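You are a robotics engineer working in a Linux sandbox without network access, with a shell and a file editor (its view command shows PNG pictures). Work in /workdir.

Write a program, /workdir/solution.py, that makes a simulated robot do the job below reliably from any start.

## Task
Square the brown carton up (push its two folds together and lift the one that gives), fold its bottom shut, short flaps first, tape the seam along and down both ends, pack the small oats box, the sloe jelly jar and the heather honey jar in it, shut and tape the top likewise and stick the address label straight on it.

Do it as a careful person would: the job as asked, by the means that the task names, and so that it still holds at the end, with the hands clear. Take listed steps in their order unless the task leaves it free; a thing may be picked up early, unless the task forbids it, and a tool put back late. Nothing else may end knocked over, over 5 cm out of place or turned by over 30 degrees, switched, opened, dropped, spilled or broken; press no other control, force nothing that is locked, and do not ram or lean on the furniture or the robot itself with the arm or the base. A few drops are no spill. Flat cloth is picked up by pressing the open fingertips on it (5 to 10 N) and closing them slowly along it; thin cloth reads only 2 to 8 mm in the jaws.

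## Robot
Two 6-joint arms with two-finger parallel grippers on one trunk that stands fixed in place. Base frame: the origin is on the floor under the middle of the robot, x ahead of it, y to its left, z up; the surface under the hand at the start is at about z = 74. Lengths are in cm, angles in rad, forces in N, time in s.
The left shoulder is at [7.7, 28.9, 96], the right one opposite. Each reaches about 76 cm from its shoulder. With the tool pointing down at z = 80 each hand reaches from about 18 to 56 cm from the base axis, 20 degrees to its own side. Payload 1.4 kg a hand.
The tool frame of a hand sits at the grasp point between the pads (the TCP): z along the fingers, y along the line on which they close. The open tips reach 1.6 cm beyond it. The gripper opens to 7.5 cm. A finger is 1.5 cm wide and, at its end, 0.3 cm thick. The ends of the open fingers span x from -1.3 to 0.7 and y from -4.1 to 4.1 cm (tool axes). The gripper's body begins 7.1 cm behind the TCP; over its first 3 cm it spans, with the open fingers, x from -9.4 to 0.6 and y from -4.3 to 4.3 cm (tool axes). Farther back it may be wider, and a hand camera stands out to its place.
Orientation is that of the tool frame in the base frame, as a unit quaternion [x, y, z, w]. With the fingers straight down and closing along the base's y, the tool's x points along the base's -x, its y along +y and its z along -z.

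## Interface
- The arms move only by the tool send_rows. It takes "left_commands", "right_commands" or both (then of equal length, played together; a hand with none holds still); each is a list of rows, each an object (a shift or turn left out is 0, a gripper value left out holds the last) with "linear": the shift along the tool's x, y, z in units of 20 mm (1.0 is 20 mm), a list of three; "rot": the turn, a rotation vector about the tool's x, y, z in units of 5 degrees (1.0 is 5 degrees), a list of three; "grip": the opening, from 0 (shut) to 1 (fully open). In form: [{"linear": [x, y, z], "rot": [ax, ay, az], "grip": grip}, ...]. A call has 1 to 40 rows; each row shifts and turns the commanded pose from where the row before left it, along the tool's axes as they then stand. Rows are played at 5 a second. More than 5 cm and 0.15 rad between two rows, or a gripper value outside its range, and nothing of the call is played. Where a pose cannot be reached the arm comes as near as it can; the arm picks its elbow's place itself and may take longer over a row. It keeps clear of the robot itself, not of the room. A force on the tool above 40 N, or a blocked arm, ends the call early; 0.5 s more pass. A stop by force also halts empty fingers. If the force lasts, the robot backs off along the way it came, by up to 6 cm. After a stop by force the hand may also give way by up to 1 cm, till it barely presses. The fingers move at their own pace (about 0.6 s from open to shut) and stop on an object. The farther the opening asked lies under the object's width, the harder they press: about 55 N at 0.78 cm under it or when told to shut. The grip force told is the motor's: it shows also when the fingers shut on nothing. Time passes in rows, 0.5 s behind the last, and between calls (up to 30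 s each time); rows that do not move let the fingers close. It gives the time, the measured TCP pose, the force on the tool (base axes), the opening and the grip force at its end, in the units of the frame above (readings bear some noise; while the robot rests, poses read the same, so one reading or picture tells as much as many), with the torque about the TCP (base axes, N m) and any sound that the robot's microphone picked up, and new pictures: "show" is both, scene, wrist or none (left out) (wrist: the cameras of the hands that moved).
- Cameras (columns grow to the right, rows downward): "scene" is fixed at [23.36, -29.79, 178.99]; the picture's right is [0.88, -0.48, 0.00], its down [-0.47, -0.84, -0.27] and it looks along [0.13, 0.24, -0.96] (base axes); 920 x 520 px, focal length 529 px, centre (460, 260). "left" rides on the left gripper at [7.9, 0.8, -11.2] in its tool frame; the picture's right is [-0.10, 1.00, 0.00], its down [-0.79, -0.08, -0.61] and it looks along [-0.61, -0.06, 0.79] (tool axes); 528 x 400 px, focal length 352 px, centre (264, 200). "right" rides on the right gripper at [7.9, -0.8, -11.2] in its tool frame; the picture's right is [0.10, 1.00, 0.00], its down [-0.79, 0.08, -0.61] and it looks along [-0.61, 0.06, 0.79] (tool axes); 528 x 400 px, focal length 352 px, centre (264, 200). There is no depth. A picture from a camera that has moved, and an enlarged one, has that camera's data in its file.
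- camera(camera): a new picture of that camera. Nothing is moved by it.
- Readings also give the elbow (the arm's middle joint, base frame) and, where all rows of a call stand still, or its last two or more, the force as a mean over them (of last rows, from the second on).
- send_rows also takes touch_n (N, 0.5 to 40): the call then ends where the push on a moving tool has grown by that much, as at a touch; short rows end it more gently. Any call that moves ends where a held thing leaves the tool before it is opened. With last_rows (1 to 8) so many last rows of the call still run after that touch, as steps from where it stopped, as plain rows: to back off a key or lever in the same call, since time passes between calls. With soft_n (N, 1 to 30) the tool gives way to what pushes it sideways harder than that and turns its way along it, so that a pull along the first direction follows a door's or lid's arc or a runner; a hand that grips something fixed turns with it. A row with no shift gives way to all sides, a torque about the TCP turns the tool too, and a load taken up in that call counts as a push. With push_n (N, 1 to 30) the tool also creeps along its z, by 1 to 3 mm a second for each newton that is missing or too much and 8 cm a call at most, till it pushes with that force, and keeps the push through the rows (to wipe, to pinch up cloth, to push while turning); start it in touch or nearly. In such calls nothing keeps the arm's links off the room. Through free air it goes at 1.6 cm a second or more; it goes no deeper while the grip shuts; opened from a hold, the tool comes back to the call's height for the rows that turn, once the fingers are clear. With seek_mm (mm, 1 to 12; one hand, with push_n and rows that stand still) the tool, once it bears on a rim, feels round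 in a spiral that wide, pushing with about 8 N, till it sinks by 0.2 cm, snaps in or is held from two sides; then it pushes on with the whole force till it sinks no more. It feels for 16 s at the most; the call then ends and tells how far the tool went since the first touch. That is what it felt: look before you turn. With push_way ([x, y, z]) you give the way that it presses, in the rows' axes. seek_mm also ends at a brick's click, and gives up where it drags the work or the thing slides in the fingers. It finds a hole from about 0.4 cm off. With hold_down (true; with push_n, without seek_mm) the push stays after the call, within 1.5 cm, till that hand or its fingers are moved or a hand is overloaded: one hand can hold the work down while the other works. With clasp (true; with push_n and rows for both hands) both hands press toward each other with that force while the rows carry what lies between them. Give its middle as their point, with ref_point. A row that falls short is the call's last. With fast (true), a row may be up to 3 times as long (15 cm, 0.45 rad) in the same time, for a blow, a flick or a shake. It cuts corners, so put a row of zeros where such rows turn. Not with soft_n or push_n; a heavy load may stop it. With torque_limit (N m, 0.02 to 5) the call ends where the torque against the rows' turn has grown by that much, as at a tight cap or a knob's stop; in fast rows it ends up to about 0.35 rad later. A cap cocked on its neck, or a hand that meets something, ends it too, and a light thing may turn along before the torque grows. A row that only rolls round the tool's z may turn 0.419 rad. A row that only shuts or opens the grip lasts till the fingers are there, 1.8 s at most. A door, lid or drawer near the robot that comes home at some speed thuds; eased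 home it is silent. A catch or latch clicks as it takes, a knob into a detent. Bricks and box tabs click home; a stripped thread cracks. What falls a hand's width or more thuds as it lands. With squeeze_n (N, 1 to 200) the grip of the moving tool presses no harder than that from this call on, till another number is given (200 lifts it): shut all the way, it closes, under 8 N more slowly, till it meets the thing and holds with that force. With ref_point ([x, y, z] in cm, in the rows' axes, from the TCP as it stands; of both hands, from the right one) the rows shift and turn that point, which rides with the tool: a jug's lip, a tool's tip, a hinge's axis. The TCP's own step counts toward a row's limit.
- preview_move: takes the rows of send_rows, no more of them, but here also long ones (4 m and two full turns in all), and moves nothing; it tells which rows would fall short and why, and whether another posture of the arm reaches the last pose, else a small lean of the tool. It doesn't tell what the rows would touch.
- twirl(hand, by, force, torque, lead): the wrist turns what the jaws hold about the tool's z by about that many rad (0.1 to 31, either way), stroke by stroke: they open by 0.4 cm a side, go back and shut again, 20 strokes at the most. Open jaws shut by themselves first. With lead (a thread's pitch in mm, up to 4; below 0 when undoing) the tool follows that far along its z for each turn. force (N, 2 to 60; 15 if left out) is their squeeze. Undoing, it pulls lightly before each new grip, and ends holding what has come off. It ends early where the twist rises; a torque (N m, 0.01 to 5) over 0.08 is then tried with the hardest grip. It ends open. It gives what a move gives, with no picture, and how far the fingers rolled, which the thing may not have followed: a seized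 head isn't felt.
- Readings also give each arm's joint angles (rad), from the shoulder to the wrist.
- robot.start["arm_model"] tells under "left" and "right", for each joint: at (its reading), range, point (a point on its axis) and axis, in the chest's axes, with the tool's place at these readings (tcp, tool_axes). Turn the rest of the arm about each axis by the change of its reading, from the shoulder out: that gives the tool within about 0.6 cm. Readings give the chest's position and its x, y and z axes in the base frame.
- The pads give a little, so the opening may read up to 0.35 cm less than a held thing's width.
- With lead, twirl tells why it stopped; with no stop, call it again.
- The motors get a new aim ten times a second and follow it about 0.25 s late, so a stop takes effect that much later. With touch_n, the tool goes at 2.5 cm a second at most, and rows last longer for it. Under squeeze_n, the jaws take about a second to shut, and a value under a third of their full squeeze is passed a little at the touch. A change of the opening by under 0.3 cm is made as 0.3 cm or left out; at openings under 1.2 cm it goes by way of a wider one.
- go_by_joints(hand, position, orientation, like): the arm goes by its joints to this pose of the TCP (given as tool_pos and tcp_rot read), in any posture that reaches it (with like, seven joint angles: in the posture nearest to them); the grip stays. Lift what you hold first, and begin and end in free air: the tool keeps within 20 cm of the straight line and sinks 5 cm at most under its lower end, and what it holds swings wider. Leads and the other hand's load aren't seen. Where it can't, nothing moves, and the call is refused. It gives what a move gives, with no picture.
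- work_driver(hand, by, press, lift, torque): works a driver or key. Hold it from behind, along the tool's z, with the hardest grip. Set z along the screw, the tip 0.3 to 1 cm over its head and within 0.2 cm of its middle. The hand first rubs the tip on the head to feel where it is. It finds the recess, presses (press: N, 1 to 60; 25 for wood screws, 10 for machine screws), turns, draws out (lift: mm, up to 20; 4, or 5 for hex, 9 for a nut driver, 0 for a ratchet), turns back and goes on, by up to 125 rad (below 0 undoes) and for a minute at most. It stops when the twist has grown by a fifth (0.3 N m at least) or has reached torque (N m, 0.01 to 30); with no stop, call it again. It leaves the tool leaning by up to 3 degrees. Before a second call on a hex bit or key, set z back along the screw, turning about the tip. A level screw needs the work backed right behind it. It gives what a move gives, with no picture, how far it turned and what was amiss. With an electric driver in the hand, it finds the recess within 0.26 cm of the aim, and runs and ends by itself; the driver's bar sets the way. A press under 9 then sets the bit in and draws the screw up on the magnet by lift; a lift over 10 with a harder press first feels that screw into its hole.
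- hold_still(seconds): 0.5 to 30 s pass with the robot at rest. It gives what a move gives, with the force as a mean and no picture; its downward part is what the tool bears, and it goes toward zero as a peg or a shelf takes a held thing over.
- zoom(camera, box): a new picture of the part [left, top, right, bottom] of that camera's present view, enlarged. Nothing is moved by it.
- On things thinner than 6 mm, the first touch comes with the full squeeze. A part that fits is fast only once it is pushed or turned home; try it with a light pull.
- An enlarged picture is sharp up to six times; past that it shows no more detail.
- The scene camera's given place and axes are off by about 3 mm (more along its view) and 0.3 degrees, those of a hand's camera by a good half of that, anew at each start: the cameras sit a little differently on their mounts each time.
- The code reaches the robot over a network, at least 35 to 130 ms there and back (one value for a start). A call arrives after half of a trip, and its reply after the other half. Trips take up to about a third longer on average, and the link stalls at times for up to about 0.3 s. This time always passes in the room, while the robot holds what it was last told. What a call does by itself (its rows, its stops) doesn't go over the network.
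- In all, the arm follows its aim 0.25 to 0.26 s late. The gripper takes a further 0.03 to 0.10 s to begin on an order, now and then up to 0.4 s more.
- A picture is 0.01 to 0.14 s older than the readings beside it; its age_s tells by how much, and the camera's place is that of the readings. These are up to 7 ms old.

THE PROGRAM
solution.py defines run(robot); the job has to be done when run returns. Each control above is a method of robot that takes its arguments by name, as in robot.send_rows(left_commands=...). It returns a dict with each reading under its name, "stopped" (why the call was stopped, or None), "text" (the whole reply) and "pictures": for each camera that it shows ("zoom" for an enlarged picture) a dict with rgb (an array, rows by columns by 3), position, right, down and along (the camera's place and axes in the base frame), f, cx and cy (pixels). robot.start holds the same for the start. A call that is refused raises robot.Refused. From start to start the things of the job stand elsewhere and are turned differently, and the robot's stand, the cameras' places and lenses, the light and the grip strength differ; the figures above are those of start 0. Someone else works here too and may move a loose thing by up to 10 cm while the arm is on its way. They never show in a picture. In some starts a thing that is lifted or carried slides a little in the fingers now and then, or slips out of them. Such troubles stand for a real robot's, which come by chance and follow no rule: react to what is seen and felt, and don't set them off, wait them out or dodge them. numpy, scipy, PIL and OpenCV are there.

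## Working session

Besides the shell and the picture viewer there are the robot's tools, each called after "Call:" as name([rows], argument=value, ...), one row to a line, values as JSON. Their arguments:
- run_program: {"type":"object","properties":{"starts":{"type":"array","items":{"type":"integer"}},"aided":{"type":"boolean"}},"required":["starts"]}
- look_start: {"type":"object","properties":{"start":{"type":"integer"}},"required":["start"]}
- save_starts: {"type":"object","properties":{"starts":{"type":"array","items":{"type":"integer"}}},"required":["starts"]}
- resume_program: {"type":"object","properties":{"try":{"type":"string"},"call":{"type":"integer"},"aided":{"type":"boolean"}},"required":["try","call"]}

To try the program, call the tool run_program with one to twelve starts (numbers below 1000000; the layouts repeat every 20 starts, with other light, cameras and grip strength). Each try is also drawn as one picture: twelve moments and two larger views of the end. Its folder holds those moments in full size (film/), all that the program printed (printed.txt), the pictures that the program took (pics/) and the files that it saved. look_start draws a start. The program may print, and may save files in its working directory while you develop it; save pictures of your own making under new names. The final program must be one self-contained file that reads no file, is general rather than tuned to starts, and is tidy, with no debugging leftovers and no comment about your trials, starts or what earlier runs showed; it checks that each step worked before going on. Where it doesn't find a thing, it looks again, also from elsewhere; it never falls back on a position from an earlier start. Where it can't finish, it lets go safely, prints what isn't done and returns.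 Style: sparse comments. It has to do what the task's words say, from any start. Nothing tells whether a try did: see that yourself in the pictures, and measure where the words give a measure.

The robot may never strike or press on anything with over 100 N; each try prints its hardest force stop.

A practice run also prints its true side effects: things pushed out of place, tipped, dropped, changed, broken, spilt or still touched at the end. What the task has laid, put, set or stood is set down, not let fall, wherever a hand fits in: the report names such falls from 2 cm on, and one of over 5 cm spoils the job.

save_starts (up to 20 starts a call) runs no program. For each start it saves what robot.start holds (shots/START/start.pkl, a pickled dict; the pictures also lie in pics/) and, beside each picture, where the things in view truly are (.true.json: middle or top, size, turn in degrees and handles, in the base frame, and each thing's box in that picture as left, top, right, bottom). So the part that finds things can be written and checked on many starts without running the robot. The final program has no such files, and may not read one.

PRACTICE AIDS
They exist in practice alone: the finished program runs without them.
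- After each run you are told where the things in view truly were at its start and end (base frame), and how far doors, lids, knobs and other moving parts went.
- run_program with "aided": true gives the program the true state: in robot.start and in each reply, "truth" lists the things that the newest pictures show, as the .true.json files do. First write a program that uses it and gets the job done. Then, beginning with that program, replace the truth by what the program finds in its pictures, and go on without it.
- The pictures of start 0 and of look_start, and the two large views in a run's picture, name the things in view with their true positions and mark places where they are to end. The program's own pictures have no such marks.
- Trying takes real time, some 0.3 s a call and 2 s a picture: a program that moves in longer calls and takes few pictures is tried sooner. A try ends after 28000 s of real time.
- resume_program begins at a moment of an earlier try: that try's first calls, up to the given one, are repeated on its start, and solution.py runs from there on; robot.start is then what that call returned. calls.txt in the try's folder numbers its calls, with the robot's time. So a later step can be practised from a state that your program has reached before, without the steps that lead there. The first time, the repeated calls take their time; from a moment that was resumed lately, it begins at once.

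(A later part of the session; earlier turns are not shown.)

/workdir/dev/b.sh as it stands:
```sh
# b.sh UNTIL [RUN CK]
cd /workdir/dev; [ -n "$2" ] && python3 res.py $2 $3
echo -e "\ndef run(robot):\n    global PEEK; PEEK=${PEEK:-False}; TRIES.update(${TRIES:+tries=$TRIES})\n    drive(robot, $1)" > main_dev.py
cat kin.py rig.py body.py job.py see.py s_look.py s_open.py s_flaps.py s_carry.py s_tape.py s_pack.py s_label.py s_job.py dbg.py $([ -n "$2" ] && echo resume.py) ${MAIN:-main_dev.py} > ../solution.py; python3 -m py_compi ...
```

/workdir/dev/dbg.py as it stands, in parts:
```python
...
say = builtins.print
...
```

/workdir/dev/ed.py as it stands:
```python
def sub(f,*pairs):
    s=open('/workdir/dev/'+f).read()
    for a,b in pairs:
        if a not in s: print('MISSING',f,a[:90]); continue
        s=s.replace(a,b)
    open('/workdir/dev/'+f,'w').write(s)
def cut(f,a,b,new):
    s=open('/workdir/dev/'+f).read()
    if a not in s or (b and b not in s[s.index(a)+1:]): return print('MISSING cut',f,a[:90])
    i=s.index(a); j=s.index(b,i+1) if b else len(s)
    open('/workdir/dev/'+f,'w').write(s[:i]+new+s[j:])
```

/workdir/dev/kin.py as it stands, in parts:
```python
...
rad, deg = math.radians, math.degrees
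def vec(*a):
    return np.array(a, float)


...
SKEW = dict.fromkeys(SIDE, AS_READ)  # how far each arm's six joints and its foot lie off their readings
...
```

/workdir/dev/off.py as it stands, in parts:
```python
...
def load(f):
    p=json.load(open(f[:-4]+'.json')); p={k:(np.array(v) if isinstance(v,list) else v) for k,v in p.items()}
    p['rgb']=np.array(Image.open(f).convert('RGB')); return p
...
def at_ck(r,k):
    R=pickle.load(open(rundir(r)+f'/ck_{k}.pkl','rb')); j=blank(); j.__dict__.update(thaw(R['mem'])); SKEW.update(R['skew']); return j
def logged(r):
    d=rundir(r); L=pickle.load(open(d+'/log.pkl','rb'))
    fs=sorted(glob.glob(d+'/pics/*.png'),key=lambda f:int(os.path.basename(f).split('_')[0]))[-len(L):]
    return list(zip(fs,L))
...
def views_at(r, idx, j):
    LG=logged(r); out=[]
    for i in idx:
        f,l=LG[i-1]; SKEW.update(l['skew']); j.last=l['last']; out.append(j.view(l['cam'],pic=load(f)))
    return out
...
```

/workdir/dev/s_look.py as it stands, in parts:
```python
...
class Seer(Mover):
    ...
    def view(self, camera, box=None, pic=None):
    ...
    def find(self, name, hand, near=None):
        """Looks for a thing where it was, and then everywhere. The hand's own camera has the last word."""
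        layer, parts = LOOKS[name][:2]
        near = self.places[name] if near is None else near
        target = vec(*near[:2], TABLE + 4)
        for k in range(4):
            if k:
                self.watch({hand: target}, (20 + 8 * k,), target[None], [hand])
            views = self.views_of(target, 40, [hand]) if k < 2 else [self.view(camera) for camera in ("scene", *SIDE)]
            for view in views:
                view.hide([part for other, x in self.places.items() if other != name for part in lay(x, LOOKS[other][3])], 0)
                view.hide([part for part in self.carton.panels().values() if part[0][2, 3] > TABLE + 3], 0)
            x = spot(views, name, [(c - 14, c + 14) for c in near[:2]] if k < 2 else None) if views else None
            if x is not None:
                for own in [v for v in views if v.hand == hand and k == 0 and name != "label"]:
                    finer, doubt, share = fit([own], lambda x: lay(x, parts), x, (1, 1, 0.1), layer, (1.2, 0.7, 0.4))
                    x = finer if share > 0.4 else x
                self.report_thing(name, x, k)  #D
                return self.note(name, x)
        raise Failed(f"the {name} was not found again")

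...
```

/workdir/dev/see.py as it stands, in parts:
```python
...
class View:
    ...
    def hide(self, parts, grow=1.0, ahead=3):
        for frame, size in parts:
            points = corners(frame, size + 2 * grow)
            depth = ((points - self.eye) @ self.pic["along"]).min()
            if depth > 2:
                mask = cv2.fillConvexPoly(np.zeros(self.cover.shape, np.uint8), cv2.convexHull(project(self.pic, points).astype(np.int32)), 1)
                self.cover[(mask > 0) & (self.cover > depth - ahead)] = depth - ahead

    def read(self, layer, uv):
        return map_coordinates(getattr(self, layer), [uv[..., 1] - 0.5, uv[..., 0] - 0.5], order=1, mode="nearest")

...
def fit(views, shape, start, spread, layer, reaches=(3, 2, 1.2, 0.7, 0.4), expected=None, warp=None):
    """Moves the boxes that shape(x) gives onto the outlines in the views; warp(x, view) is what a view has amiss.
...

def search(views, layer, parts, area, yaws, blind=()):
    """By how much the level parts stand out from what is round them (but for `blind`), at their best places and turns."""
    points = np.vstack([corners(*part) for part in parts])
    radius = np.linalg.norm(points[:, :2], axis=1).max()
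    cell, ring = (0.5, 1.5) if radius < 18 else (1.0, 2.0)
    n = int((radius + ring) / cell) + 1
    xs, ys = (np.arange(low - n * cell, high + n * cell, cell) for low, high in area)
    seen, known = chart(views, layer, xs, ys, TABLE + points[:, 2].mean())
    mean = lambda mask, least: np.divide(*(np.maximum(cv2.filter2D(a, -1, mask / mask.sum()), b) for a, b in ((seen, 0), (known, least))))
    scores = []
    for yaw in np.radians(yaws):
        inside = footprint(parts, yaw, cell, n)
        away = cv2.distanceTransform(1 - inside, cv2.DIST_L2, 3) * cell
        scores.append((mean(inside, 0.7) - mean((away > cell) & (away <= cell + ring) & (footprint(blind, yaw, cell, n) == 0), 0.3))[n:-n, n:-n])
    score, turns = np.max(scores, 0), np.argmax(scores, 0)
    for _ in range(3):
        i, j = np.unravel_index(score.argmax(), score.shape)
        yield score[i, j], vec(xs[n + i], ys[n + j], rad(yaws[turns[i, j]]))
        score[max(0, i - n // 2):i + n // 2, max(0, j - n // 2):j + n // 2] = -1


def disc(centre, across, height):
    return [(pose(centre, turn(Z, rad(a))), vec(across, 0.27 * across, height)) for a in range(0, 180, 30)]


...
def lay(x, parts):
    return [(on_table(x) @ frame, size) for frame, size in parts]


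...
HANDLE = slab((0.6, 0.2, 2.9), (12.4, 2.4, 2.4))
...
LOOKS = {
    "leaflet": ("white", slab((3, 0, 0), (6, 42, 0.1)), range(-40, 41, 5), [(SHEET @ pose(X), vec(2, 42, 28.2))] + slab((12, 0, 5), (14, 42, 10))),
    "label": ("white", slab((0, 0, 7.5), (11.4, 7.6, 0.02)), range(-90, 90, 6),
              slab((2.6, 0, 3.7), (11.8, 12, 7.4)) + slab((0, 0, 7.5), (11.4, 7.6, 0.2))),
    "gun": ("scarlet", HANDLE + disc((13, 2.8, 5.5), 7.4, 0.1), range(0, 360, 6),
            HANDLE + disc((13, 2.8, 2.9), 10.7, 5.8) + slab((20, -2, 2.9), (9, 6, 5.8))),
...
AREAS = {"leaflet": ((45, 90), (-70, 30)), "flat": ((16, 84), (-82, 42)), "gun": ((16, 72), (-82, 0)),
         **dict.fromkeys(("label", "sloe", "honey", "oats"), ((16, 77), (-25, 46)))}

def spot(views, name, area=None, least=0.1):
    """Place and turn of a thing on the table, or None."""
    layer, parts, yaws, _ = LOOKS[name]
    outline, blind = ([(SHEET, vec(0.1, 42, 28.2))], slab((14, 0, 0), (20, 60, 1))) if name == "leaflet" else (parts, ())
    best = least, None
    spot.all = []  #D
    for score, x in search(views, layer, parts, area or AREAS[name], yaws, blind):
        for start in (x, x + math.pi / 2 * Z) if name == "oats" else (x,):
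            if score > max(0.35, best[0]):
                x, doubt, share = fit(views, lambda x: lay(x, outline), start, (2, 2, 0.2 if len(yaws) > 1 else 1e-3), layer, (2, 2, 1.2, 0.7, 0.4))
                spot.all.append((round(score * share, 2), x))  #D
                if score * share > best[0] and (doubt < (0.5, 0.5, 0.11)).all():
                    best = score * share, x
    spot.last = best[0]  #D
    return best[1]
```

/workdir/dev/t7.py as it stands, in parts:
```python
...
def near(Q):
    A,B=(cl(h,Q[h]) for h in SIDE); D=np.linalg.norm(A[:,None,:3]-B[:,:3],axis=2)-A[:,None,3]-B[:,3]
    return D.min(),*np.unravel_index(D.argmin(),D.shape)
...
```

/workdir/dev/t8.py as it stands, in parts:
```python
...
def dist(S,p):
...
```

View /workdir/pics/z.jpg

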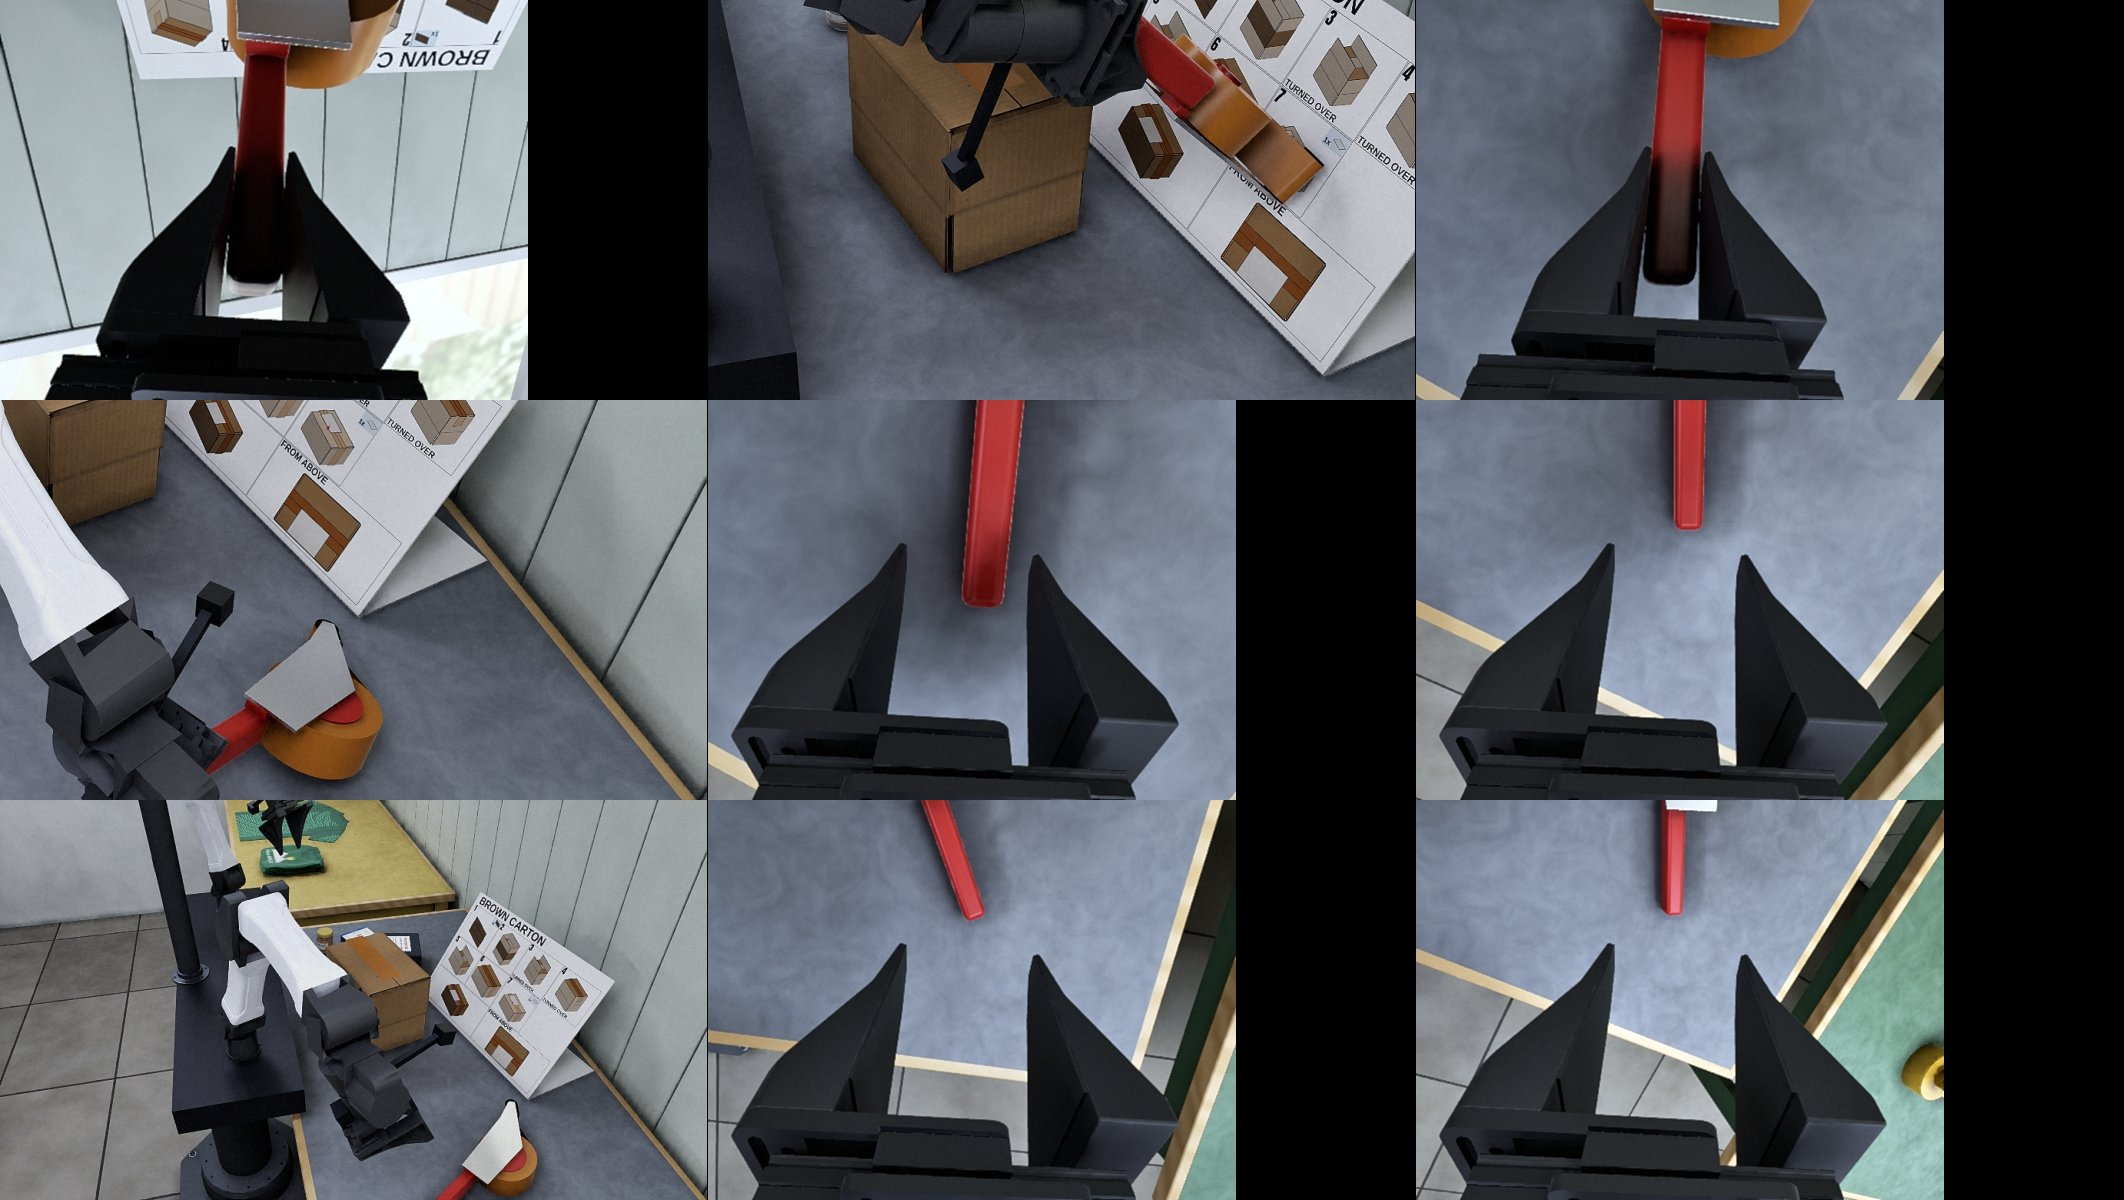

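```bash
cd /workdir/dev; cat off.py; cat dbg.py; sed -n 125,150p ../runs/145_start124/log.txt | cut -c1-150
```

```text
import glob,os,sys,pickle,time,json
SRC='kin rig body job see s_look s_open s_flaps s_carry s_tape s_pack s_label s_job dbg'.split()
exec(''.join(open(f'/workdir/dev/{f}.py').read() for f in SRC)); print=say
from PIL import Image
def load(f):
    p=json.load(open(f[:-4]+'.json')); p={k:(np.array(v) if isinstance(v,list) else v) for k,v in p.items()}
    p['rgb']=np.array(Image.open(f).convert('RGB')); return p
def save(im,name='z'): Image.fromarray(im).save(f'/workdir/pics/{name}.jpg',quality=88)
def rundir(r): return glob.glob('/workdir/runs/%s*'%(r if '_' in str(r) else '%03d_'%int(r)))[0]
def blank():
    j=Job.__new__(Job); j.things,j.places,j.held,j.missed={}, {}, dict.fromkeys(SIDE),[]; j.load,j.weight={h:() for h in SIDE},{h:() for h in SIDE}; return j
def layout(n):
    tr,edge,end=pickle.load(open('/workdir/dev/layouts.pkl','rb'))[n]
    j=blank(); j.edge,j.end=edge,end
    for k,x in tr.items():
        if k=='flat': j.carton=lying(x,x[2],rad(2))
        else: j.note(k,x)
    return j
def at_ck(r,k):
    R=pickle.load(open(rundir(r)+f'/ck_{k}.pkl','rb')); j=blank(); j.__dict__.update(thaw(R['mem'])); SKEW.update(R['skew']); return j
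def logged(r):
    d=rundir(r); L=pickle.load(open(d+'/log.pkl','rb'))
    fs=sorted(glob.glob(d+'/pics/*.png'),key=lambda f:int(os.path.basename(f).split('_')[0]))[-len(L):]
    return list(zip(fs,L))
def grid(ims,cols,w):
    h=int(w*ims[0].shape[0]/ims[0].shape[1]); ims=[cv2.resize(i,(w,h),interpolation=cv2.INTER_AREA) for i in ims]
    while len(ims)%cols: ims.append(0*ims[0])
    save(np.vstack([np.hstack(ims[i:i+cols]) for i in range(0,len(ims),cols)]))
def views_at(r, idx, j):
    LG=logged(r); out=[]
    for i in idx:
        f,l=LG[i-1]; SKEW.update(l['skew']); j.last=l['last']; out.append(j.view(l['cam'],pic=load(f)))
    return out
def overlay(view, parts, layer=None):
    im=view.pic['rgb'].copy() if layer is None else np.repeat((255*getattr(view,layer)).astype(np.uint8)[...,None],3,2)
    im=np.ascontiguousarray(im); _,_,uv,_,_=view.outline(*boxes(parts))
    for p in uv: cv2.circle(im,(int(p[0]),int(p[1])),2,(0,255,0),-1)
    return cv2.resize(im,(528,400)) if im.shape[1]==528 else cv2.resize(im[:,116:804],(528,400))


import pickle, os, builtins, traceback, time as _time
np.set_printoptions(precision=2, suppress=True, linewidth=200, legacy='1.25')
QUIET = False
def print(*a, **k):
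    with open('log.txt','a') as f: builtins.print(*a, **k, file=f)
say = builtins.print
def show(rig, tag, hands=('left','right')):
    if QUIET: return
    s = f"[{rig.last['time']:.1f}] {tag}"
    for h in hands:
        T, C = rig.at(h), rig.aim[h]
        s += f" | {h[0]} {np.round(T[:3,3],1)} e{np.round(T[:3,3]-C[:3,3],1)} r{deg(gap(T,C)[1]):.1f} F{np.round(rig.force(h)).astype(int)} w{rig.width(h):.2f}"
    if rig.last['stopped']: s += ' STOP ' + rig.last['stopped'][:110]
    return print('  ',s)
    t = rig.last['text']
    for line in t.split('\n'):
        if not (line.startswith(('time','left_','right_','chest','left joints','right joints','stopped'))): s += ' // ' + line[:200]
    print(s)
LOG = []
def _pic(self, camera, box=None):
    r = self.robot.camera(camera=camera) if box is None else self.robot.zoom(camera=camera, box=[int(round(b)) for b in box])
    self._truth = r.get('truth') or []
    LOG.append({'cam':camera,'truth':self._truth,'left':self.at('left'),'right':self.at('right'),'aim':dict(self.aim),'last':{k:v for k,v in self.last.items() if k!='pictures'}})
    LOG[-1]['skew']=dict(SKEW); LOG[-1]['carton']=freeze(self.carton)
    return r['pictures'][camera if box is None else 'zoom']
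Rig.picture = _pic
RESUME = None; TRIES = {}
class Counting:
    def __init__(s, robot, n=0):
        s.r, s.n, s.start, s.Refused = robot, n, robot.start, robot.Refused
    def __getattr__(s, name):
        f = getattr(s.r, name)
        def g(**k):
            out = f(**k); s.n += 1
            return out
        return g
def gun_true(g, guess):
    def res(x):
        R=Rotation.from_rotvec(x).as_matrix()@guess[:3,:3]
        h=np.array(g['handles'][0]); c=np.array(g['centre'])
        half=np.abs(R[2])@vec(30.7,12.5,5.8)/2
        return np.r_[(R@vec(9.4,1.65,0)-(c-h))/0.1, wrap(math.atan2(R[1,0],R[0,0])-rad(g['yaw']))*57/0.4*math.hypot(R[0,0],R[1,0]), (deg(math.acos(np.clip(R[2,2],-1,1)))-g['tilt'])/0.4, (2*half-(g['foot_top_z'][1]-g['foot_top_z'][0]))/0.1]
    s=least_squares(res,np.zeros(3)+1e-3)
    return pose(g['handles'][0],Rotation.from_rotvec(s.x).as_matrix()@guess[:3,:3])
def carton_true(rig):
    """frame (a: left to right, b: front to back, c) and wall angle from the truth of the newest picture"""
    T = {t['name'][13:]:t for t in rig._truth if t['name'].startswith('brown carton')}
    th = [t['now'] if k != 'back wall' else 180-t['now'] for k,t in T.items() if k.endswith('wall')]
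    def parts(x):
        a, b, c = Rotation.from_rotvec(x[3:6]).as_matrix().T; c = -c
        s = a*math.cos(x[6]) + b*math.sin(x[6]); m = a*math.sin(x[6]) - b*math.cos(x[6])
        W = {'front':(-7.5*s,-b,5.08),'back':(7.5*s,b,5.08),'left':(-11*a,-m,4.62),'right':(11*a,m,4.62)}
        out = []
        for k,t in T.items():
            w = k.split()
            if k == '': out.append(x[:3]+W['front'][0]+0.175*W['front'][1]-t['centre'])
            elif k.endswith('wall'): out.append(x[:3]+W[w[0]][0]+0.175*W[w[0]][1]-t['centre'])
            elif k.endswith('flap'):
                up = c if w[1]=='top' else -c; o,nrm,h = W[w[0]]; f = rad(t['now'])
                out.append(x[:3]+o+h*up+3.8*(up*math.cos(f)-nrm*math.sin(f))+0.175*(nrm*math.cos(f)+up*math.sin(f))-t['centre'])
        return np.r_[np.concatenate(out), [10*(x[6]-rad(v)) for v in th]]
    best = min((least_squares(parts, np.r_[40,-20,82,r,1.3]) for r in Rotation.random(6,random_state=1).as_rotvec()), key=lambda s:s.cost)
    a, b, c = Rotation.from_rotvec(best.x[3:6]).as_matrix().T
    flaps = {k.split()[0][0].replace('b','k')+k.split()[1][0].upper():t['now'] for k,t in T.items() if k.endswith('flap')}
    if 0: print(f"   o{np.round(best.x[:3],1)} yaw{deg(math.atan2(a[1],a[0])):.0f} {np.round(-c,2) if abs(c[2])<0.999 else ''} th{deg(best.x[6]):.1f}", ' '.join(f'{k}={v:.0f}' for k,v in sorted(flaps.items(), key=lambda kv:kv[0][::-1]) if abs(v)>3.5))
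    return best.x[:3], a, b, -c, best.x[6], flaps
def freeze(x):
    if isinstance(x, Carton): return ('CARTON', x.T, x.angle, x.flaps, x.lower)
    if isinstance(x, list) and x and isinstance(x[0], Carton): return [freeze(v) for v in x]
    if isinstance(x, dict): return {k:freeze(v) for k,v in x.items() if k!='rgb'}
    return x
def thaw(x):
    if isinstance(x, tuple) and len(x)==5 and isinstance(x[0],str) and x[0]=='CARTON': return Carton(*x[1:])
    if isinstance(x, list) and x and isinstance(x[0], tuple) and isinstance(x[0][0], str): return [thaw(v) for v in x]
    if isinstance(x, dict): return {k:thaw(v) for k,v in x.items()}
    return x
def why(hand, T, blocks=(), opening=0.0, load=(), worked=(), other=None):
    q, room = solve(hand, T); joints = chain(hand, q)[1]; cloud = balls(hand, T, opening, load, joints)
    upper = np.column_stack([np.linspace(joints[0], joints[1], 8), [4.1] * 8])
    d = {'j%d'%np.argmin(np.minimum(q-LOW,HIGH-q)) if room>=np.minimum(q-LOW,HIGH-q).min()-1e-9 else 'reach':30*room, 'stand':clearance(cloud[:-7],[STAND,MAST]), 'self':apart(cloud[:-12],cloud[-7:]), 'worked':1+clearance(cloud[TIPS:],worked), 'other':99 if other is None else between(cloud,other),
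         'table':1.0 + (cloud[TIPS:, 2] - cloud[TIPS:, 3]).min() - TABLE}
    for i,b in enumerate(blocks): d['b(%d,%d)'%tuple(inv(b[0])[:2,3])] = clearance(cloud,[b])
    k = min(d,key=d.get); return f'{k}:{d[k]:.1f}'


def true_carton(truth, guess):
    class R: _truth = truth
    o,a,b,c,th,fl = carton_true(R)
    cands=[]
    for end,other,u in (('B','T',-c),('T','B',c)):
        for sa in (1,-1):
            bb=np.cross(u,sa*a); sb=np.sign(bb@b)
            names=dict(zip('lr',('left','right')[::sa])); names.update(zip('fk',('front','back')[::int(sb)]))
            cands.append(Carton(pose(o,np.column_stack([sa*a,bb,u])), th if sa*sb>0 else math.pi-th, {n:rad(fl.get(names_k+end,np.nan)) for n in HINGE for names_k in [[k for k,v in names.items() if v==n][0]]}, {n:rad(fl.get(k+other,np.nan)) for k,n in names.items()}))
    return min(cands,key=lambda k:gap(k.T,guess.T)[1])
def newest(n=3):
    return list({t['name']:t for l in LOG[-n:] if l['last']['time']==LOG[-1]['last']['time'] for t in l['truth']}.values())
def _report(self, c, shares, doubt):
    s=f"   look#{len(LOG)} {''.join((v.hand or 's')[0] for v in self.views)} {np.round(shares,2)} d{doubt:.2f}"
    T=newest()
    if c and sum(t['name'].startswith('brown carton') for t in T)>3:
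        t=true_carton(T,c); F=lambda k:' '.join(f'{deg(v):.0f}' for v in k.flaps.values())
        s+=f" o{t.o.round(1)} yaw{deg(azimuth(t.a)):.0f} th{deg(t.angle):.0f} err{(c.o-t.o)[:2].round(1)} {deg(gap(c.T,t.T)[1]):.0f} th{deg(c.angle-t.angle):.0f} flaps {F(t)} / {F(c)}"
        if max(abs(np.nan_to_num(v)-c.lower[k])*(v==v) for k,v in t.lower.items())>0.15: s+=' lower '+' '.join(f'{k[0]}{deg(v):.0f}' for k,v in t.lower.items())
    print(s)
NAMES={'label':'address label','sloe':'sloe jelly jar','honey':'heather honey jar','oats':'small oats box','gun':'red tape gun'}
def _thing(self, name, x, k):
    for t in newest():
        if t['name']==NAMES[name]:
            p=(t.get('handles') or [t['centre']])[0]
            print(f"   found {name} k{k} {spot.last:.2f} true{np.round(p,1)} yaw{t['yaw']} tilt{t['tilt']} err{(x[:2]-p[:2]).round(1)} {deg(wrap(x[2]-rad(t['yaw']+90*(name=='label')),math.pi))*(name not in('sloe','honey')):.0f}")
def _gun(self, roller):
    s=f"   roller {roller.round(1)}"
    if PEEK:
        self.picture('scene'); T=newest(1); g=[t for t in T if t['name']=='red tape gun']
        if g and sum(t['name'].startswith('brown carton') for t in T)>3:
            c=true_carton(T,self.carton); G=gun_true(g[0],self.at('right')@inv(self.held['right'][1]))
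            s+=f" true {apply(inv(c.T)@G,ROLLER-2.9*Z).round(1)} carton {(inv(self.carton.T)@c.T)[:2,3].round(1)}"
    print(s)
def _peek(self):
    self.views_of(self.carton.o+8*Z,40,[]); self.picture('left'); self.picture('right'); t=true_carton(newest(),self.carton); B=inv(t.T)
    print(f"   peek#{len(LOG)} o{t.o.round(1)} yaw{deg(azimuth(t.a)):.0f} u{t.u[:2].round(2)} th{deg(t.angle):.1f}",' '.join(f'{deg(v):.0f}' for v in t.flaps.values()),*[f"{h[0]}{apply(B@self.at(h),TIP).round(1)}" for h in SIDE])
Job.peek=_peek
PEEK=False
Job.report, Job.report_thing, Job.report_gun = _report, _thing, _gun
def ck(job, k):
    mem={n:v for n,v in job.__dict__.items() if n not in ('robot','_truth','views')}
    pickle.dump({'n':job.robot.n,'k':k,'skew':dict(SKEW),'mem':freeze(mem)}, open(f'ck_{k}.pkl','wb'))
def drive(robot, until=99):
    job = Job(Counting(robot, RESUME['n'] if RESUME else 0)) if not RESUME else Job.__new__(Job)
    if RESUME:
        job.__dict__.update(thaw(RESUME['mem'])); job.robot=Counting(robot, RESUME['n']); SKEW.update(RESUME['skew']); job.__dict__.setdefault('missed',[]); job.__dict__.setdefault('adrift',set()); job.__dict__.setdefault('creased',False); job.scene['rgb']=np.zeros((520,920,3),np.uint8)
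    steps, t0 = job.steps(), _time.time()
    try:
        for k in range(RESUME['k'] if RESUME else 0, min(until,len(steps))):
            ck(job,k); print(f'-- ck {k} call {job.robot.n} real {_time.time()-t0:.0f}')
            job.attempt(*steps[k][1:], **TRIES)
        k+=1; ck(job,k); say('reached', k)
    except Failed as e: say('FAILED', k, steps[k][0], e); print('FAILED',e)
    except Exception: say('CRASH', k, traceback.format_exc()[-700:])
    pickle.dump(LOG, open('log.pkl','wb'))
    return job
   stands front 15 13 0.03
   stands front 30 7 0.05
   stands back 0 28 0.12
   stands back 15 27 0.08
   stands back 30 22 0.13
   take gun 2.0
   found gun k0 0.44 true[ 33.8 -67.7  76.9] yaw31.0 tilt0 err[ 0.7 -0.6] 1
   [366.4] gripped | r [ 38.4 -65.9  75.8] e[-0.2 -0.3  0.7] r1.3 F[-1  1  2] w2.18
   in hand gun [ 0.59 -0.03  0.01] [ 0.   1.3 -0.2] 0.76
   look#138 sl [0.51] d0.20 o[ 39.8 -12.1  86.6] yaw-76 th90 err[ 0.1 -0.7] 0 th0 flaps 90 90 91 91 / 90 90 90 90
   roller [14.8  0.5  0.3]
   ~ ['heard: rip']
   roller [11.4 -0.4  4.2]
   ~ ['heard: rip']
   roller [11.4 -0.   5.2]
   roller [10.3  0.2  6.5]
   ~ ['heard: rip, rip']
   roller [ 3.  -0.1  6.6]
   ~ ['heard: rip, rip, rip']
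   roller [-7.8  0.   6.7]
   ~ ['heard: snap']
   roller [-8.3  0.3 19.2]
   in hand gun [ 0.23 -0.01 -0.01] [ 0.  -0.9 -0.1] 0.81
   found gun k0 0.35 true[ 34.  -67.6  76.9] yaw30.0 tilt0 err[1.8 0.6] 1
   look#144 slr [0.42] d0.14 o[ 39.9 -12.1  86.6] yaw-76 th90 err[-0.3 -0.9] 0 th1 flaps 90 90 91 91 / 90 90 90 90
   tape [1.1 1.1 1.1 0.3 0.3 0.3 0.4 0.4 0.4 0.4 0.5]
```

```bash
cd /workdir/dev; cat > t17.py <<'E'
exec(open('off.py').read())
r='145_start124'
LG=logged(r); j=at_ck(r,8); j.robot=type('R',(),{'start':None})
for i in list(range(134,143))+list(range(176,len(LG)+1)): say(i,os.path.basename(LG[i-1][0]),round(LG[i-1][1]['last']['time']),end='; ')
say()
j.scene['rgb']=np.zeros((520,920,3),np.uint8)
true=vec(34,-67.6,rad(30))
import itertools
groups={}
for i,(f,l) in enumerate(LG,1): groups.setdefault(round(l['last']['time'],1),[]).append(i)
ims=[]
for t,idx in groups.items():
    if idx[0]<128 or not any(LG[i-1][1]['cam']=='right' for i in idx): continue
    if math.dist(LG[idx[0]-1][1]['right'][:2,3],true[:2])>25: continue
    vs=views_at(r,idx,j)
    for name,layer,parts in (('now',)+LOOKS['gun'][:2],('brown','brown',HANDLE+disc((12.8,2.6,2.9),10.7,4.8))):
        out=[]
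        for yaws in (range(0,61,6),range(180,241,6)):
            sc,x=next(search(vs,layer,parts,[(c-14,c+14) for c in true[:2]],yaws))
            x,d,sh=fit(vs,lambda x:lay(x,parts),x,(2,2,.2),layer,(2,2,1.2,.7,.4))
            out.append(f'{sc:.2f}x{sh:.2f} {(x-true)[:2].round(1)} {deg(x[2]):.0f} d{d.round(2)}')
        say(t,idx,name,*out,sep=' | ')
E
python3 t17.py
```

```text
134 338_right.png 374; 135 339_zoom.png 374; 136 340_left.png 374; 137 341_zoom.png 374; 138 342_left.png 374; 139 355_right.png 404; 140 356_zoom.png 404; 141 364_right.png 412; 142 366_zoom.png 420; 176 415_right.png 463; 177 420_zoom.png 472; 178 421_right.png 472; 179 430_right.png 484; 180 431_zoom.png 484; 181 432_left.png 484; 182 433_zoom.png 484; 183 434_left.png 484; 184 452_right.png 525; 185 453_zoom.png 525; 186 461_right.png 532; 187 463_right.png 534; 188 465_scene.png 536; 189 466_left.png 536; 190 467_right.png 536; 191 469_scene.png 539; 192 470_left.png 539; 193 471_right.png 539; 
360.7 | [132, 133] | now | 0.63x0.67 [ 0.5 -0.7] 32 d[0.18 0.13 0.02] | 0.41x0.84 [1.6 0.4] 212 d[0.17 0.14 0.03]
360.7 | [132, 133] | brown | 0.70x0.62 [ 0.7 -0.6] 32 d[0.16 0.12 0.02] | 0.26x0.77 [1.7 0.5] 211 d[0.17 0.13 0.03]
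404.5 | [139, 140] | now | 0.33x0.19 [ 1.8 -0.7] 36 d[0.88 0.54 0.18] | 0.36x0.24 [11.5 10.6] 219 d[0.21 0.38 0.04]
404.5 | [139, 140] | brown | 0.62x0.15 [-2.5 -4.2] 30 d[1.5  0.94 0.07] | 0.27x0.07 [11.9  3.4] 185 d[0.42 0.47 0.12]
411.7 | [141] | now | 0.39x0.88 [ 0.9 -0.4] 31 d[0.23 0.16 0.03] | 0.39x0.88 [1.7 0.6] 211 d[0.23 0.17 0.03]
411.7 | [141] | brown | 0.46x0.48 [-3.6 -3.1] 31 d[0.42 0.38 0.06] | 0.31x0.19 [10.6  5. ] 203 d[0.54 1.01 0.16]
471.7 | [177, 178] | now | 0.46x0.77 [ 0.2 -1. ] 32 d[0.22 0.16 0.03] | 0.45x0.77 [ 1. -0.] 212 d[0.22 0.16 0.03]
471.7 | [177, 178] | brown | 0.51x0.34 [-5.5 -5.2] 42 d[0.83 0.94 0.06] | 0.36x0.11 [7.  7.8] 230 d[0.98 1.13 0.07]
524.6 | [184, 185] | now | 0.34x0.18 [7.9 4.3] 51 d[0.34 0.38 0.06] | 0.38x0.23 [8.9 4.7] 215 d[0.55 0.36 0.04]
524.6 | [184, 185] | brown | 0.53x0.25 [5.4 2.6] 13 d[0.38 0.37 0.03] | 0.31x0.16 [12.7  5.5] 190 d[0.37 0.24 0.07]
532.4 | [186] | now | 0.30x0.47 [ 1.1 -0.1] 29 d[1.69 0.99 0.05] | 0.30x0.74 [4.8 2.4] 212 d[0.29 0.23 0.05]
532.4 | [186] | brown | 0.24x0.09 [ -5.7 -10.3] 27 d[1.12 1.2  0.12] | 0.24x0.10 [10.4 12.7] 209 d[1.23 1.16 0.12]
534.3 | [187] | now | 0.30x0.74 [4.  1.4] 33 d[0.26 0.2  0.06] | 0.30x0.45 [4.7 2.4] 213 d[0.27 0.22 0.06]
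534.3 | [187] | brown | 0.22x0.09 [-5.5 -0.9] 1 d[0.38 0.97 0.17] | 0.22x0.09 [10.5 12.8] 209 d[1.23 1.16 0.12]
536.2 | [188, 189, 190] | now | 0.28x0.39 [4.  1.6] 30 d[0.24 0.16 0.03] | 0.25x0.36 [4.9 2.5] 211 d[0.23 0.16 0.03]
536.2 | [188, 189, 190] | brown | 0.39x0.19 [4.5 1.4] 12 d[0.26 0.22 0.02] | 0.55x0.00 [ -7.7 -14.8] 220 d[1.83 1.53 0.14]
538.7 | [191, 192, 193] | now | 0.24x0.10 [4.4 1.9] 12 d[0.28 0.26 0.03] | 0.22x0.26 [5.3 3.2] 210 d[0.29 0.21 0.04]
538.7 | [191, 192, 193] | brown | 0.38x0.19 [4.2 2.7] 7 d[0.18 0.29 0.03] | 0.53x0.01 [  2.1 -15.5] 213 d[1.49 1.5  0.13]
```

```bash
cd /workdir/dev; cat > p1.py <<'E'
from ed import *
sub('see.py',
('''def spot(views, name, area=None, least=0.1):
    """Place and turn of a thing on the table, or None."""
    layer, parts, yaws, _ = LOOKS[name]
''','''def spot(views, name, near=None, least=0.1):
    """Place and turn of a thing on the table, or None. From close by only the gun's handle shows, and not which way it points."""
    layer, parts, yaws, _ = LOOKS[name]
    area, faint = AREAS[name] if near is None else [(c - 14, c + 14) for c in near[:2]], 0.35
    if name == "gun" and near is not None:
        yaws, faint = deg(near[2]) + np.arange(-60, 61, 6), 0.25
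'''),
('area or AREAS[name], yaws','area, yaws'),('score > max(0.35, best[0])','score > max(faint, best[0])'))
sub('s_look.py',('spot(views, name, [(c - 14, c + 14) for c in near[:2]] if k < 2 else None)','spot(views, name, near if k < 2 else None)'))
sub('dbg.py',("(name=='label')),math.pi))","(name=='label')),math.pi*(1+(name=='gun'))))"))
E
python3 p1.py; grep -n "spot(" s_*.py | cut -c1-170; PEEK=True TRIES=2 ./b.sh 7 145_start120 6
cat > t18.py <<'E'
exec(open('off.py').read())
for d in sorted(glob.glob('/workdir/runs/14[0-5]_start*')):
    r=os.path.basename(d)
    if not os.path.exists(d+'/ck_0.pkl') or not os.path.exists(d+'/ck_1.pkl'): continue
    LG=logged(r); j=at_ck(r,1); j.robot=type('R',(),{'start':None}); j.scene['rgb']=np.zeros((520,920,3),np.uint8)
    idx=[i for i,(f,l) in enumerate(LG,1) if l['last']['time']<=j.last['time']]; sk=dict(SKEW); vs=[]
    for i in idx:
        f,l=LG[i-1]; j.last=l['last']; vs.append(j.view(l['cam'],pic=load(f)))
    g=j.places['gun']; layer,parts=LOOKS['gun'][:2]; out=[]
    for v in vs: v.hide(lay(np.r_[j.carton.o[:2],0],[]),0.3)
    for k in (0,180):
        sc,x=next(search(vs,layer,parts,[(c-6,c+6) for c in g[:2]],deg(g[2])+k+np.arange(-12,13,6)))
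        x,dd,sh=fit(vs,lambda x:lay(x,parts),x,(2,2,.2),layer,(2,2,1.2,.7,.4)); out.append(f'{sc:.2f}x{sh:.2f}={sc*sh:.2f}')
    say(r,len(vs),g.round(1),*out)
E
timeout 500 python3 t18.py
```

```text
s_job.py:53:        return self.make_room(self.flat_spot(self.fixed()))
s_job.py:58:            place = self.carton.angle < 0.35 and self.flat_spot(self.around(), effort)
s_look.py:188:            x = spot(views, name, near if k < 2 else None) if views else None
s_look.py:235:            flat = spot([v for v in views if not v.hand], "flat")
s_look.py:246:                x = None if name in self.places else spot(views, name, least=0.27 if targets and name in GOODS else 0.1)
s_open.py:105:    def flat_spot(self, blocks, effort=1.1):
s_open.py:109:    def raising_spot(self, tube, hands):
s_open.py:169:            goal = self.raising_spot(tube, {"left": [L, backed(L, 3, 3)], "right": [swung(R, e, 108)]})
145_start120 call 160
built
140_start80 19 [ 37.7 -60.3   6.2] 0.52x0.42=0.21 0.19x0.37=0.07
140_start81 19 [ 34.8 -65.7   6.1] 0.51x0.44=0.22 0.14x0.42=0.06
140_start82 21 [ 30.7 -60.3   0.4] 0.53x0.61=0.32 0.10x0.57=0.06
140_start84 19 [ 34.  -67.7   0.5] 0.60x0.62=0.37 0.19x0.67=0.13
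140_start86 19 [ 30.1 -54.4   0.3] 0.52x0.51=0.27 0.12x0.49=0.06
140_start87 24 [ 35.1 -57.9   0.4] 0.68x0.56=0.38 0.20x0.41=0.08
140_start89 19 [ 40.2 -69.4   0.5] 0.65x0.72=0.47 0.25x0.63=0.16
140_start90 19 [ 30.  -66.5   0. ] 0.56x0.49=0.28 0.20x0.50=0.10
140_start91 19 [ 35.  -44.9   0.2] 0.65x0.50=0.33 0.21x0.38=0.08
140_start92 19 [ 51.5 -65.    0.5] 0.67x0.73=0.49 0.37x0.73=0.27
140_start94 19 [ 45.3 -61.8   0.2] 0.51x0.42=0.21 0.27x0.37=0.10
140_start96 19 [ 48.7 -64.1   0.3] 0.65x0.68=0.44 0.21x0.61=0.13
143_start101 19 [ 34.9 -66.    6.1] 0.43x0.48=0.21 0.17x0.62=0.11
143_start102 20 [ 30.9 -60.    0.4] 0.60x0.61=0.37 0.19x0.57=0.11
143_start103 19 [ 42.7 -58.7   0.4] 0.75x0.69=0.52 0.27x0.59=0.16
143_start105 19 [ 30.6 -68.8   0.3] 0.60x0.51=0.31 0.16x0.37=0.06
143_start107 19 [ 34.9 -57.5   0.4] 0.64x0.61=0.39 0.20x0.53=0.11
143_start108 19 [ 47.7 -67.8   0.1] 0.57x0.61=0.35 0.19x0.43=0.08
143_start112 19 [ 50.3 -65.7   0.5] 0.63x0.59=0.37 0.25x0.56=0.14
143_start113 22 [ 36.2 -63.9   0.2] 0.67x0.65=0.44 0.23x0.58=0.13
143_start115 19 [ 40.9 -65.3   0.3] 0.65x0.48=0.31 0.36x0.55=0.19
143_start116 19 [ 48.9 -63.8   0.3] 0.63x0.63=0.40 0.25x0.60=0.15
143_start117 19 [ 36.1 -71.4   0.2] 0.68x0.56=0.38 0.41x0.55=0.22
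143_start119 19 [ 40.9 -66.2   0.2] 0.78x0.71=0.55 0.46x0.60=0.28
145_start120 19 [ 37.3 -60.    6.2] 0.54x0.49=0.26 0.13x0.38=0.05
145_start124 19 [ 34.  -67.9   0.6] 0.62x0.47=0.29 0.18x0.35=0.06
```

Call:
resume_program(try="145_start120", call=160, aided=true)

```text
start 120: the program ran to its end; ended at 301 s after 125 calls; force stops 0; side effects: none; picture: runs/146_start120/film.png
truly, at the start (base frame, cm): brown carton middle [39.6, -16.6, 74.2], turned -102.0 degrees; small oats box middle [27.4, 16.5, 75.8], turned 49.0 degrees; brown carton inside top [35.2, -15.6, 81.8], turned -102.0 degrees; sloe jelly jar middle [29.7, 4.3, 77.1], turned 36.0 degrees; heather honey jar middle [37.1, 23.5, 77.1], turned -93.0 degrees; address label middle [51.0, 15.4, 81.5], turned -59.0 degrees; brown carton left bottom flap middle [32.0, -11.3, 74.8], turned to 0.0 degrees (shut 90.0, open 0.0); brown carton front bottom flap middle [30.9, -14.6, 74.2], turned to 0.0 degrees (shut 90.0, open 0.0); brown carton left wall middle [40.3, -13.1, 74.8], turned to 2.0 degrees (shut 90.0, open 0.0); brown carton back bottom flap middle [27.7, -29.3, 75.1], turned to 0.0 degrees (shut 90.0, open 0.0); brown carton left top flap middle [48.6, -15.0, 74.8], turned to 0.0 degrees (shut 90.0, open 0.0); brown carton back wall middle [36.3, -31.2, 75.1], turned to 178.0 degrees (shut 90.0, open 0.0); brown carton front top flap middle [48.2, -18.5, 74.2], turned to 0.0 degrees (shut 90.0, open 0.0); brown carton back top flap middle [45.0, -33.1, 75.1], turned to 0.0 degrees (shut 90.0, open 0.0); label feeder middle [53.2, 16.7, 77.7], turned -59.0 degrees
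truly, at the end (base frame, cm): brown carton middle [32.1, -14.2, 86.6], turned -80.0 degrees; small oats box middle [27.4, 16.5, 75.8], turned 49.0 degrees; brown carton inside top [39.7, -12.8, 91.1], turned -80.0 degrees; sloe jelly jar middle [28.9, 29.8, 77.1], turned 81.0 degrees; heather honey jar middle [37.1, 23.5, 77.1], turned -93.0 degrees; address label middle [51.0, 15.4, 81.5], turned -59.0 degrees; brown carton front bottom flap middle [35.1, -13.6, 94.0], turned to 53.3 degrees (shut 90.0, open 0.0); brown carton right bottom flap middle [41.2, -20.3, 91.3], turned to 89.8 degrees (shut 90.0, open 0.0); brown carton right wall middle [41.8, -24.1, 86.6], turned to 87.4 degrees (shut 90.0, open 0.0); brown carton left bottom flap middle [38.3, -5.9, 91.3], turned to 90.2 degrees (shut 90.0, open 0.0); brown carton back bottom flap middle [44.9, -12.5, 94.6], turned to 40.0 degrees (shut 90.0, open 0.0); brown carton left wall middle [37.7, -2.1, 86.6], turned to 87.4 degrees (shut 90.0, open 0.0); brown carton front top flap middle [32.1, -14.2, 77.8], turned to -1.0 degrees (shut 90.0, open 0.0); brown carton right top flap middle [41.7, -24.1, 78.2], turned to 0.0 degrees (shut 90.0, open 0.0); brown carton back wall middle [47.4, -12.0, 86.6], turned to 92.6 degrees (shut 90.0, open 0.0); brown carton left top flap middle [37.7, -2.1, 78.2], turned to -0.3 degrees (shut 90.0, open 0.0)
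truly, parts that move: brown carton left bottom flap turns from 90 (shut) to 0 (open) degrees: 0 at the start, -1.2 to 163.2 on the way, 90.2 at the end; brown carton front bottom flap turns from 90 (shut) to 0 (open) degrees: 0 at the start, -1.8 to 90.5 on the way, 53.3 at the end; brown carton left wall turns from 90 (shut) to 0 (open) degrees: 2 at the start, 2 to 135 on the way, 87.4 at the end; brown carton back bottom flap turns from 90 (shut) to 0 (open) degrees: 0 at the start, -8.6 to 73.7 on the way, 40 at the end; brown carton left top flap turns from 90 (shut) to 0 (open) degrees: 0 at the start, -0.3 to 1.9 on the way, -0.3 at the end; brown carton back wall turns from 90 (shut) to 0 (open) degrees: 178 at the start, 45 to 178 on the way, 92.6 at the end; brown carton front top flap turns from 90 (shut) to 0 (open) degrees: 0 at the start, -1.5 to 14.7 on the way, -1 at the end; brown carton back top flap turns from 90 (shut) to 0 (open) degrees: 0 at the start, -2.6 to 8.9 on the way, -1.3 at the end
FAILED 6 fold and tape the bottom's long flaps the back flap does not go down
```

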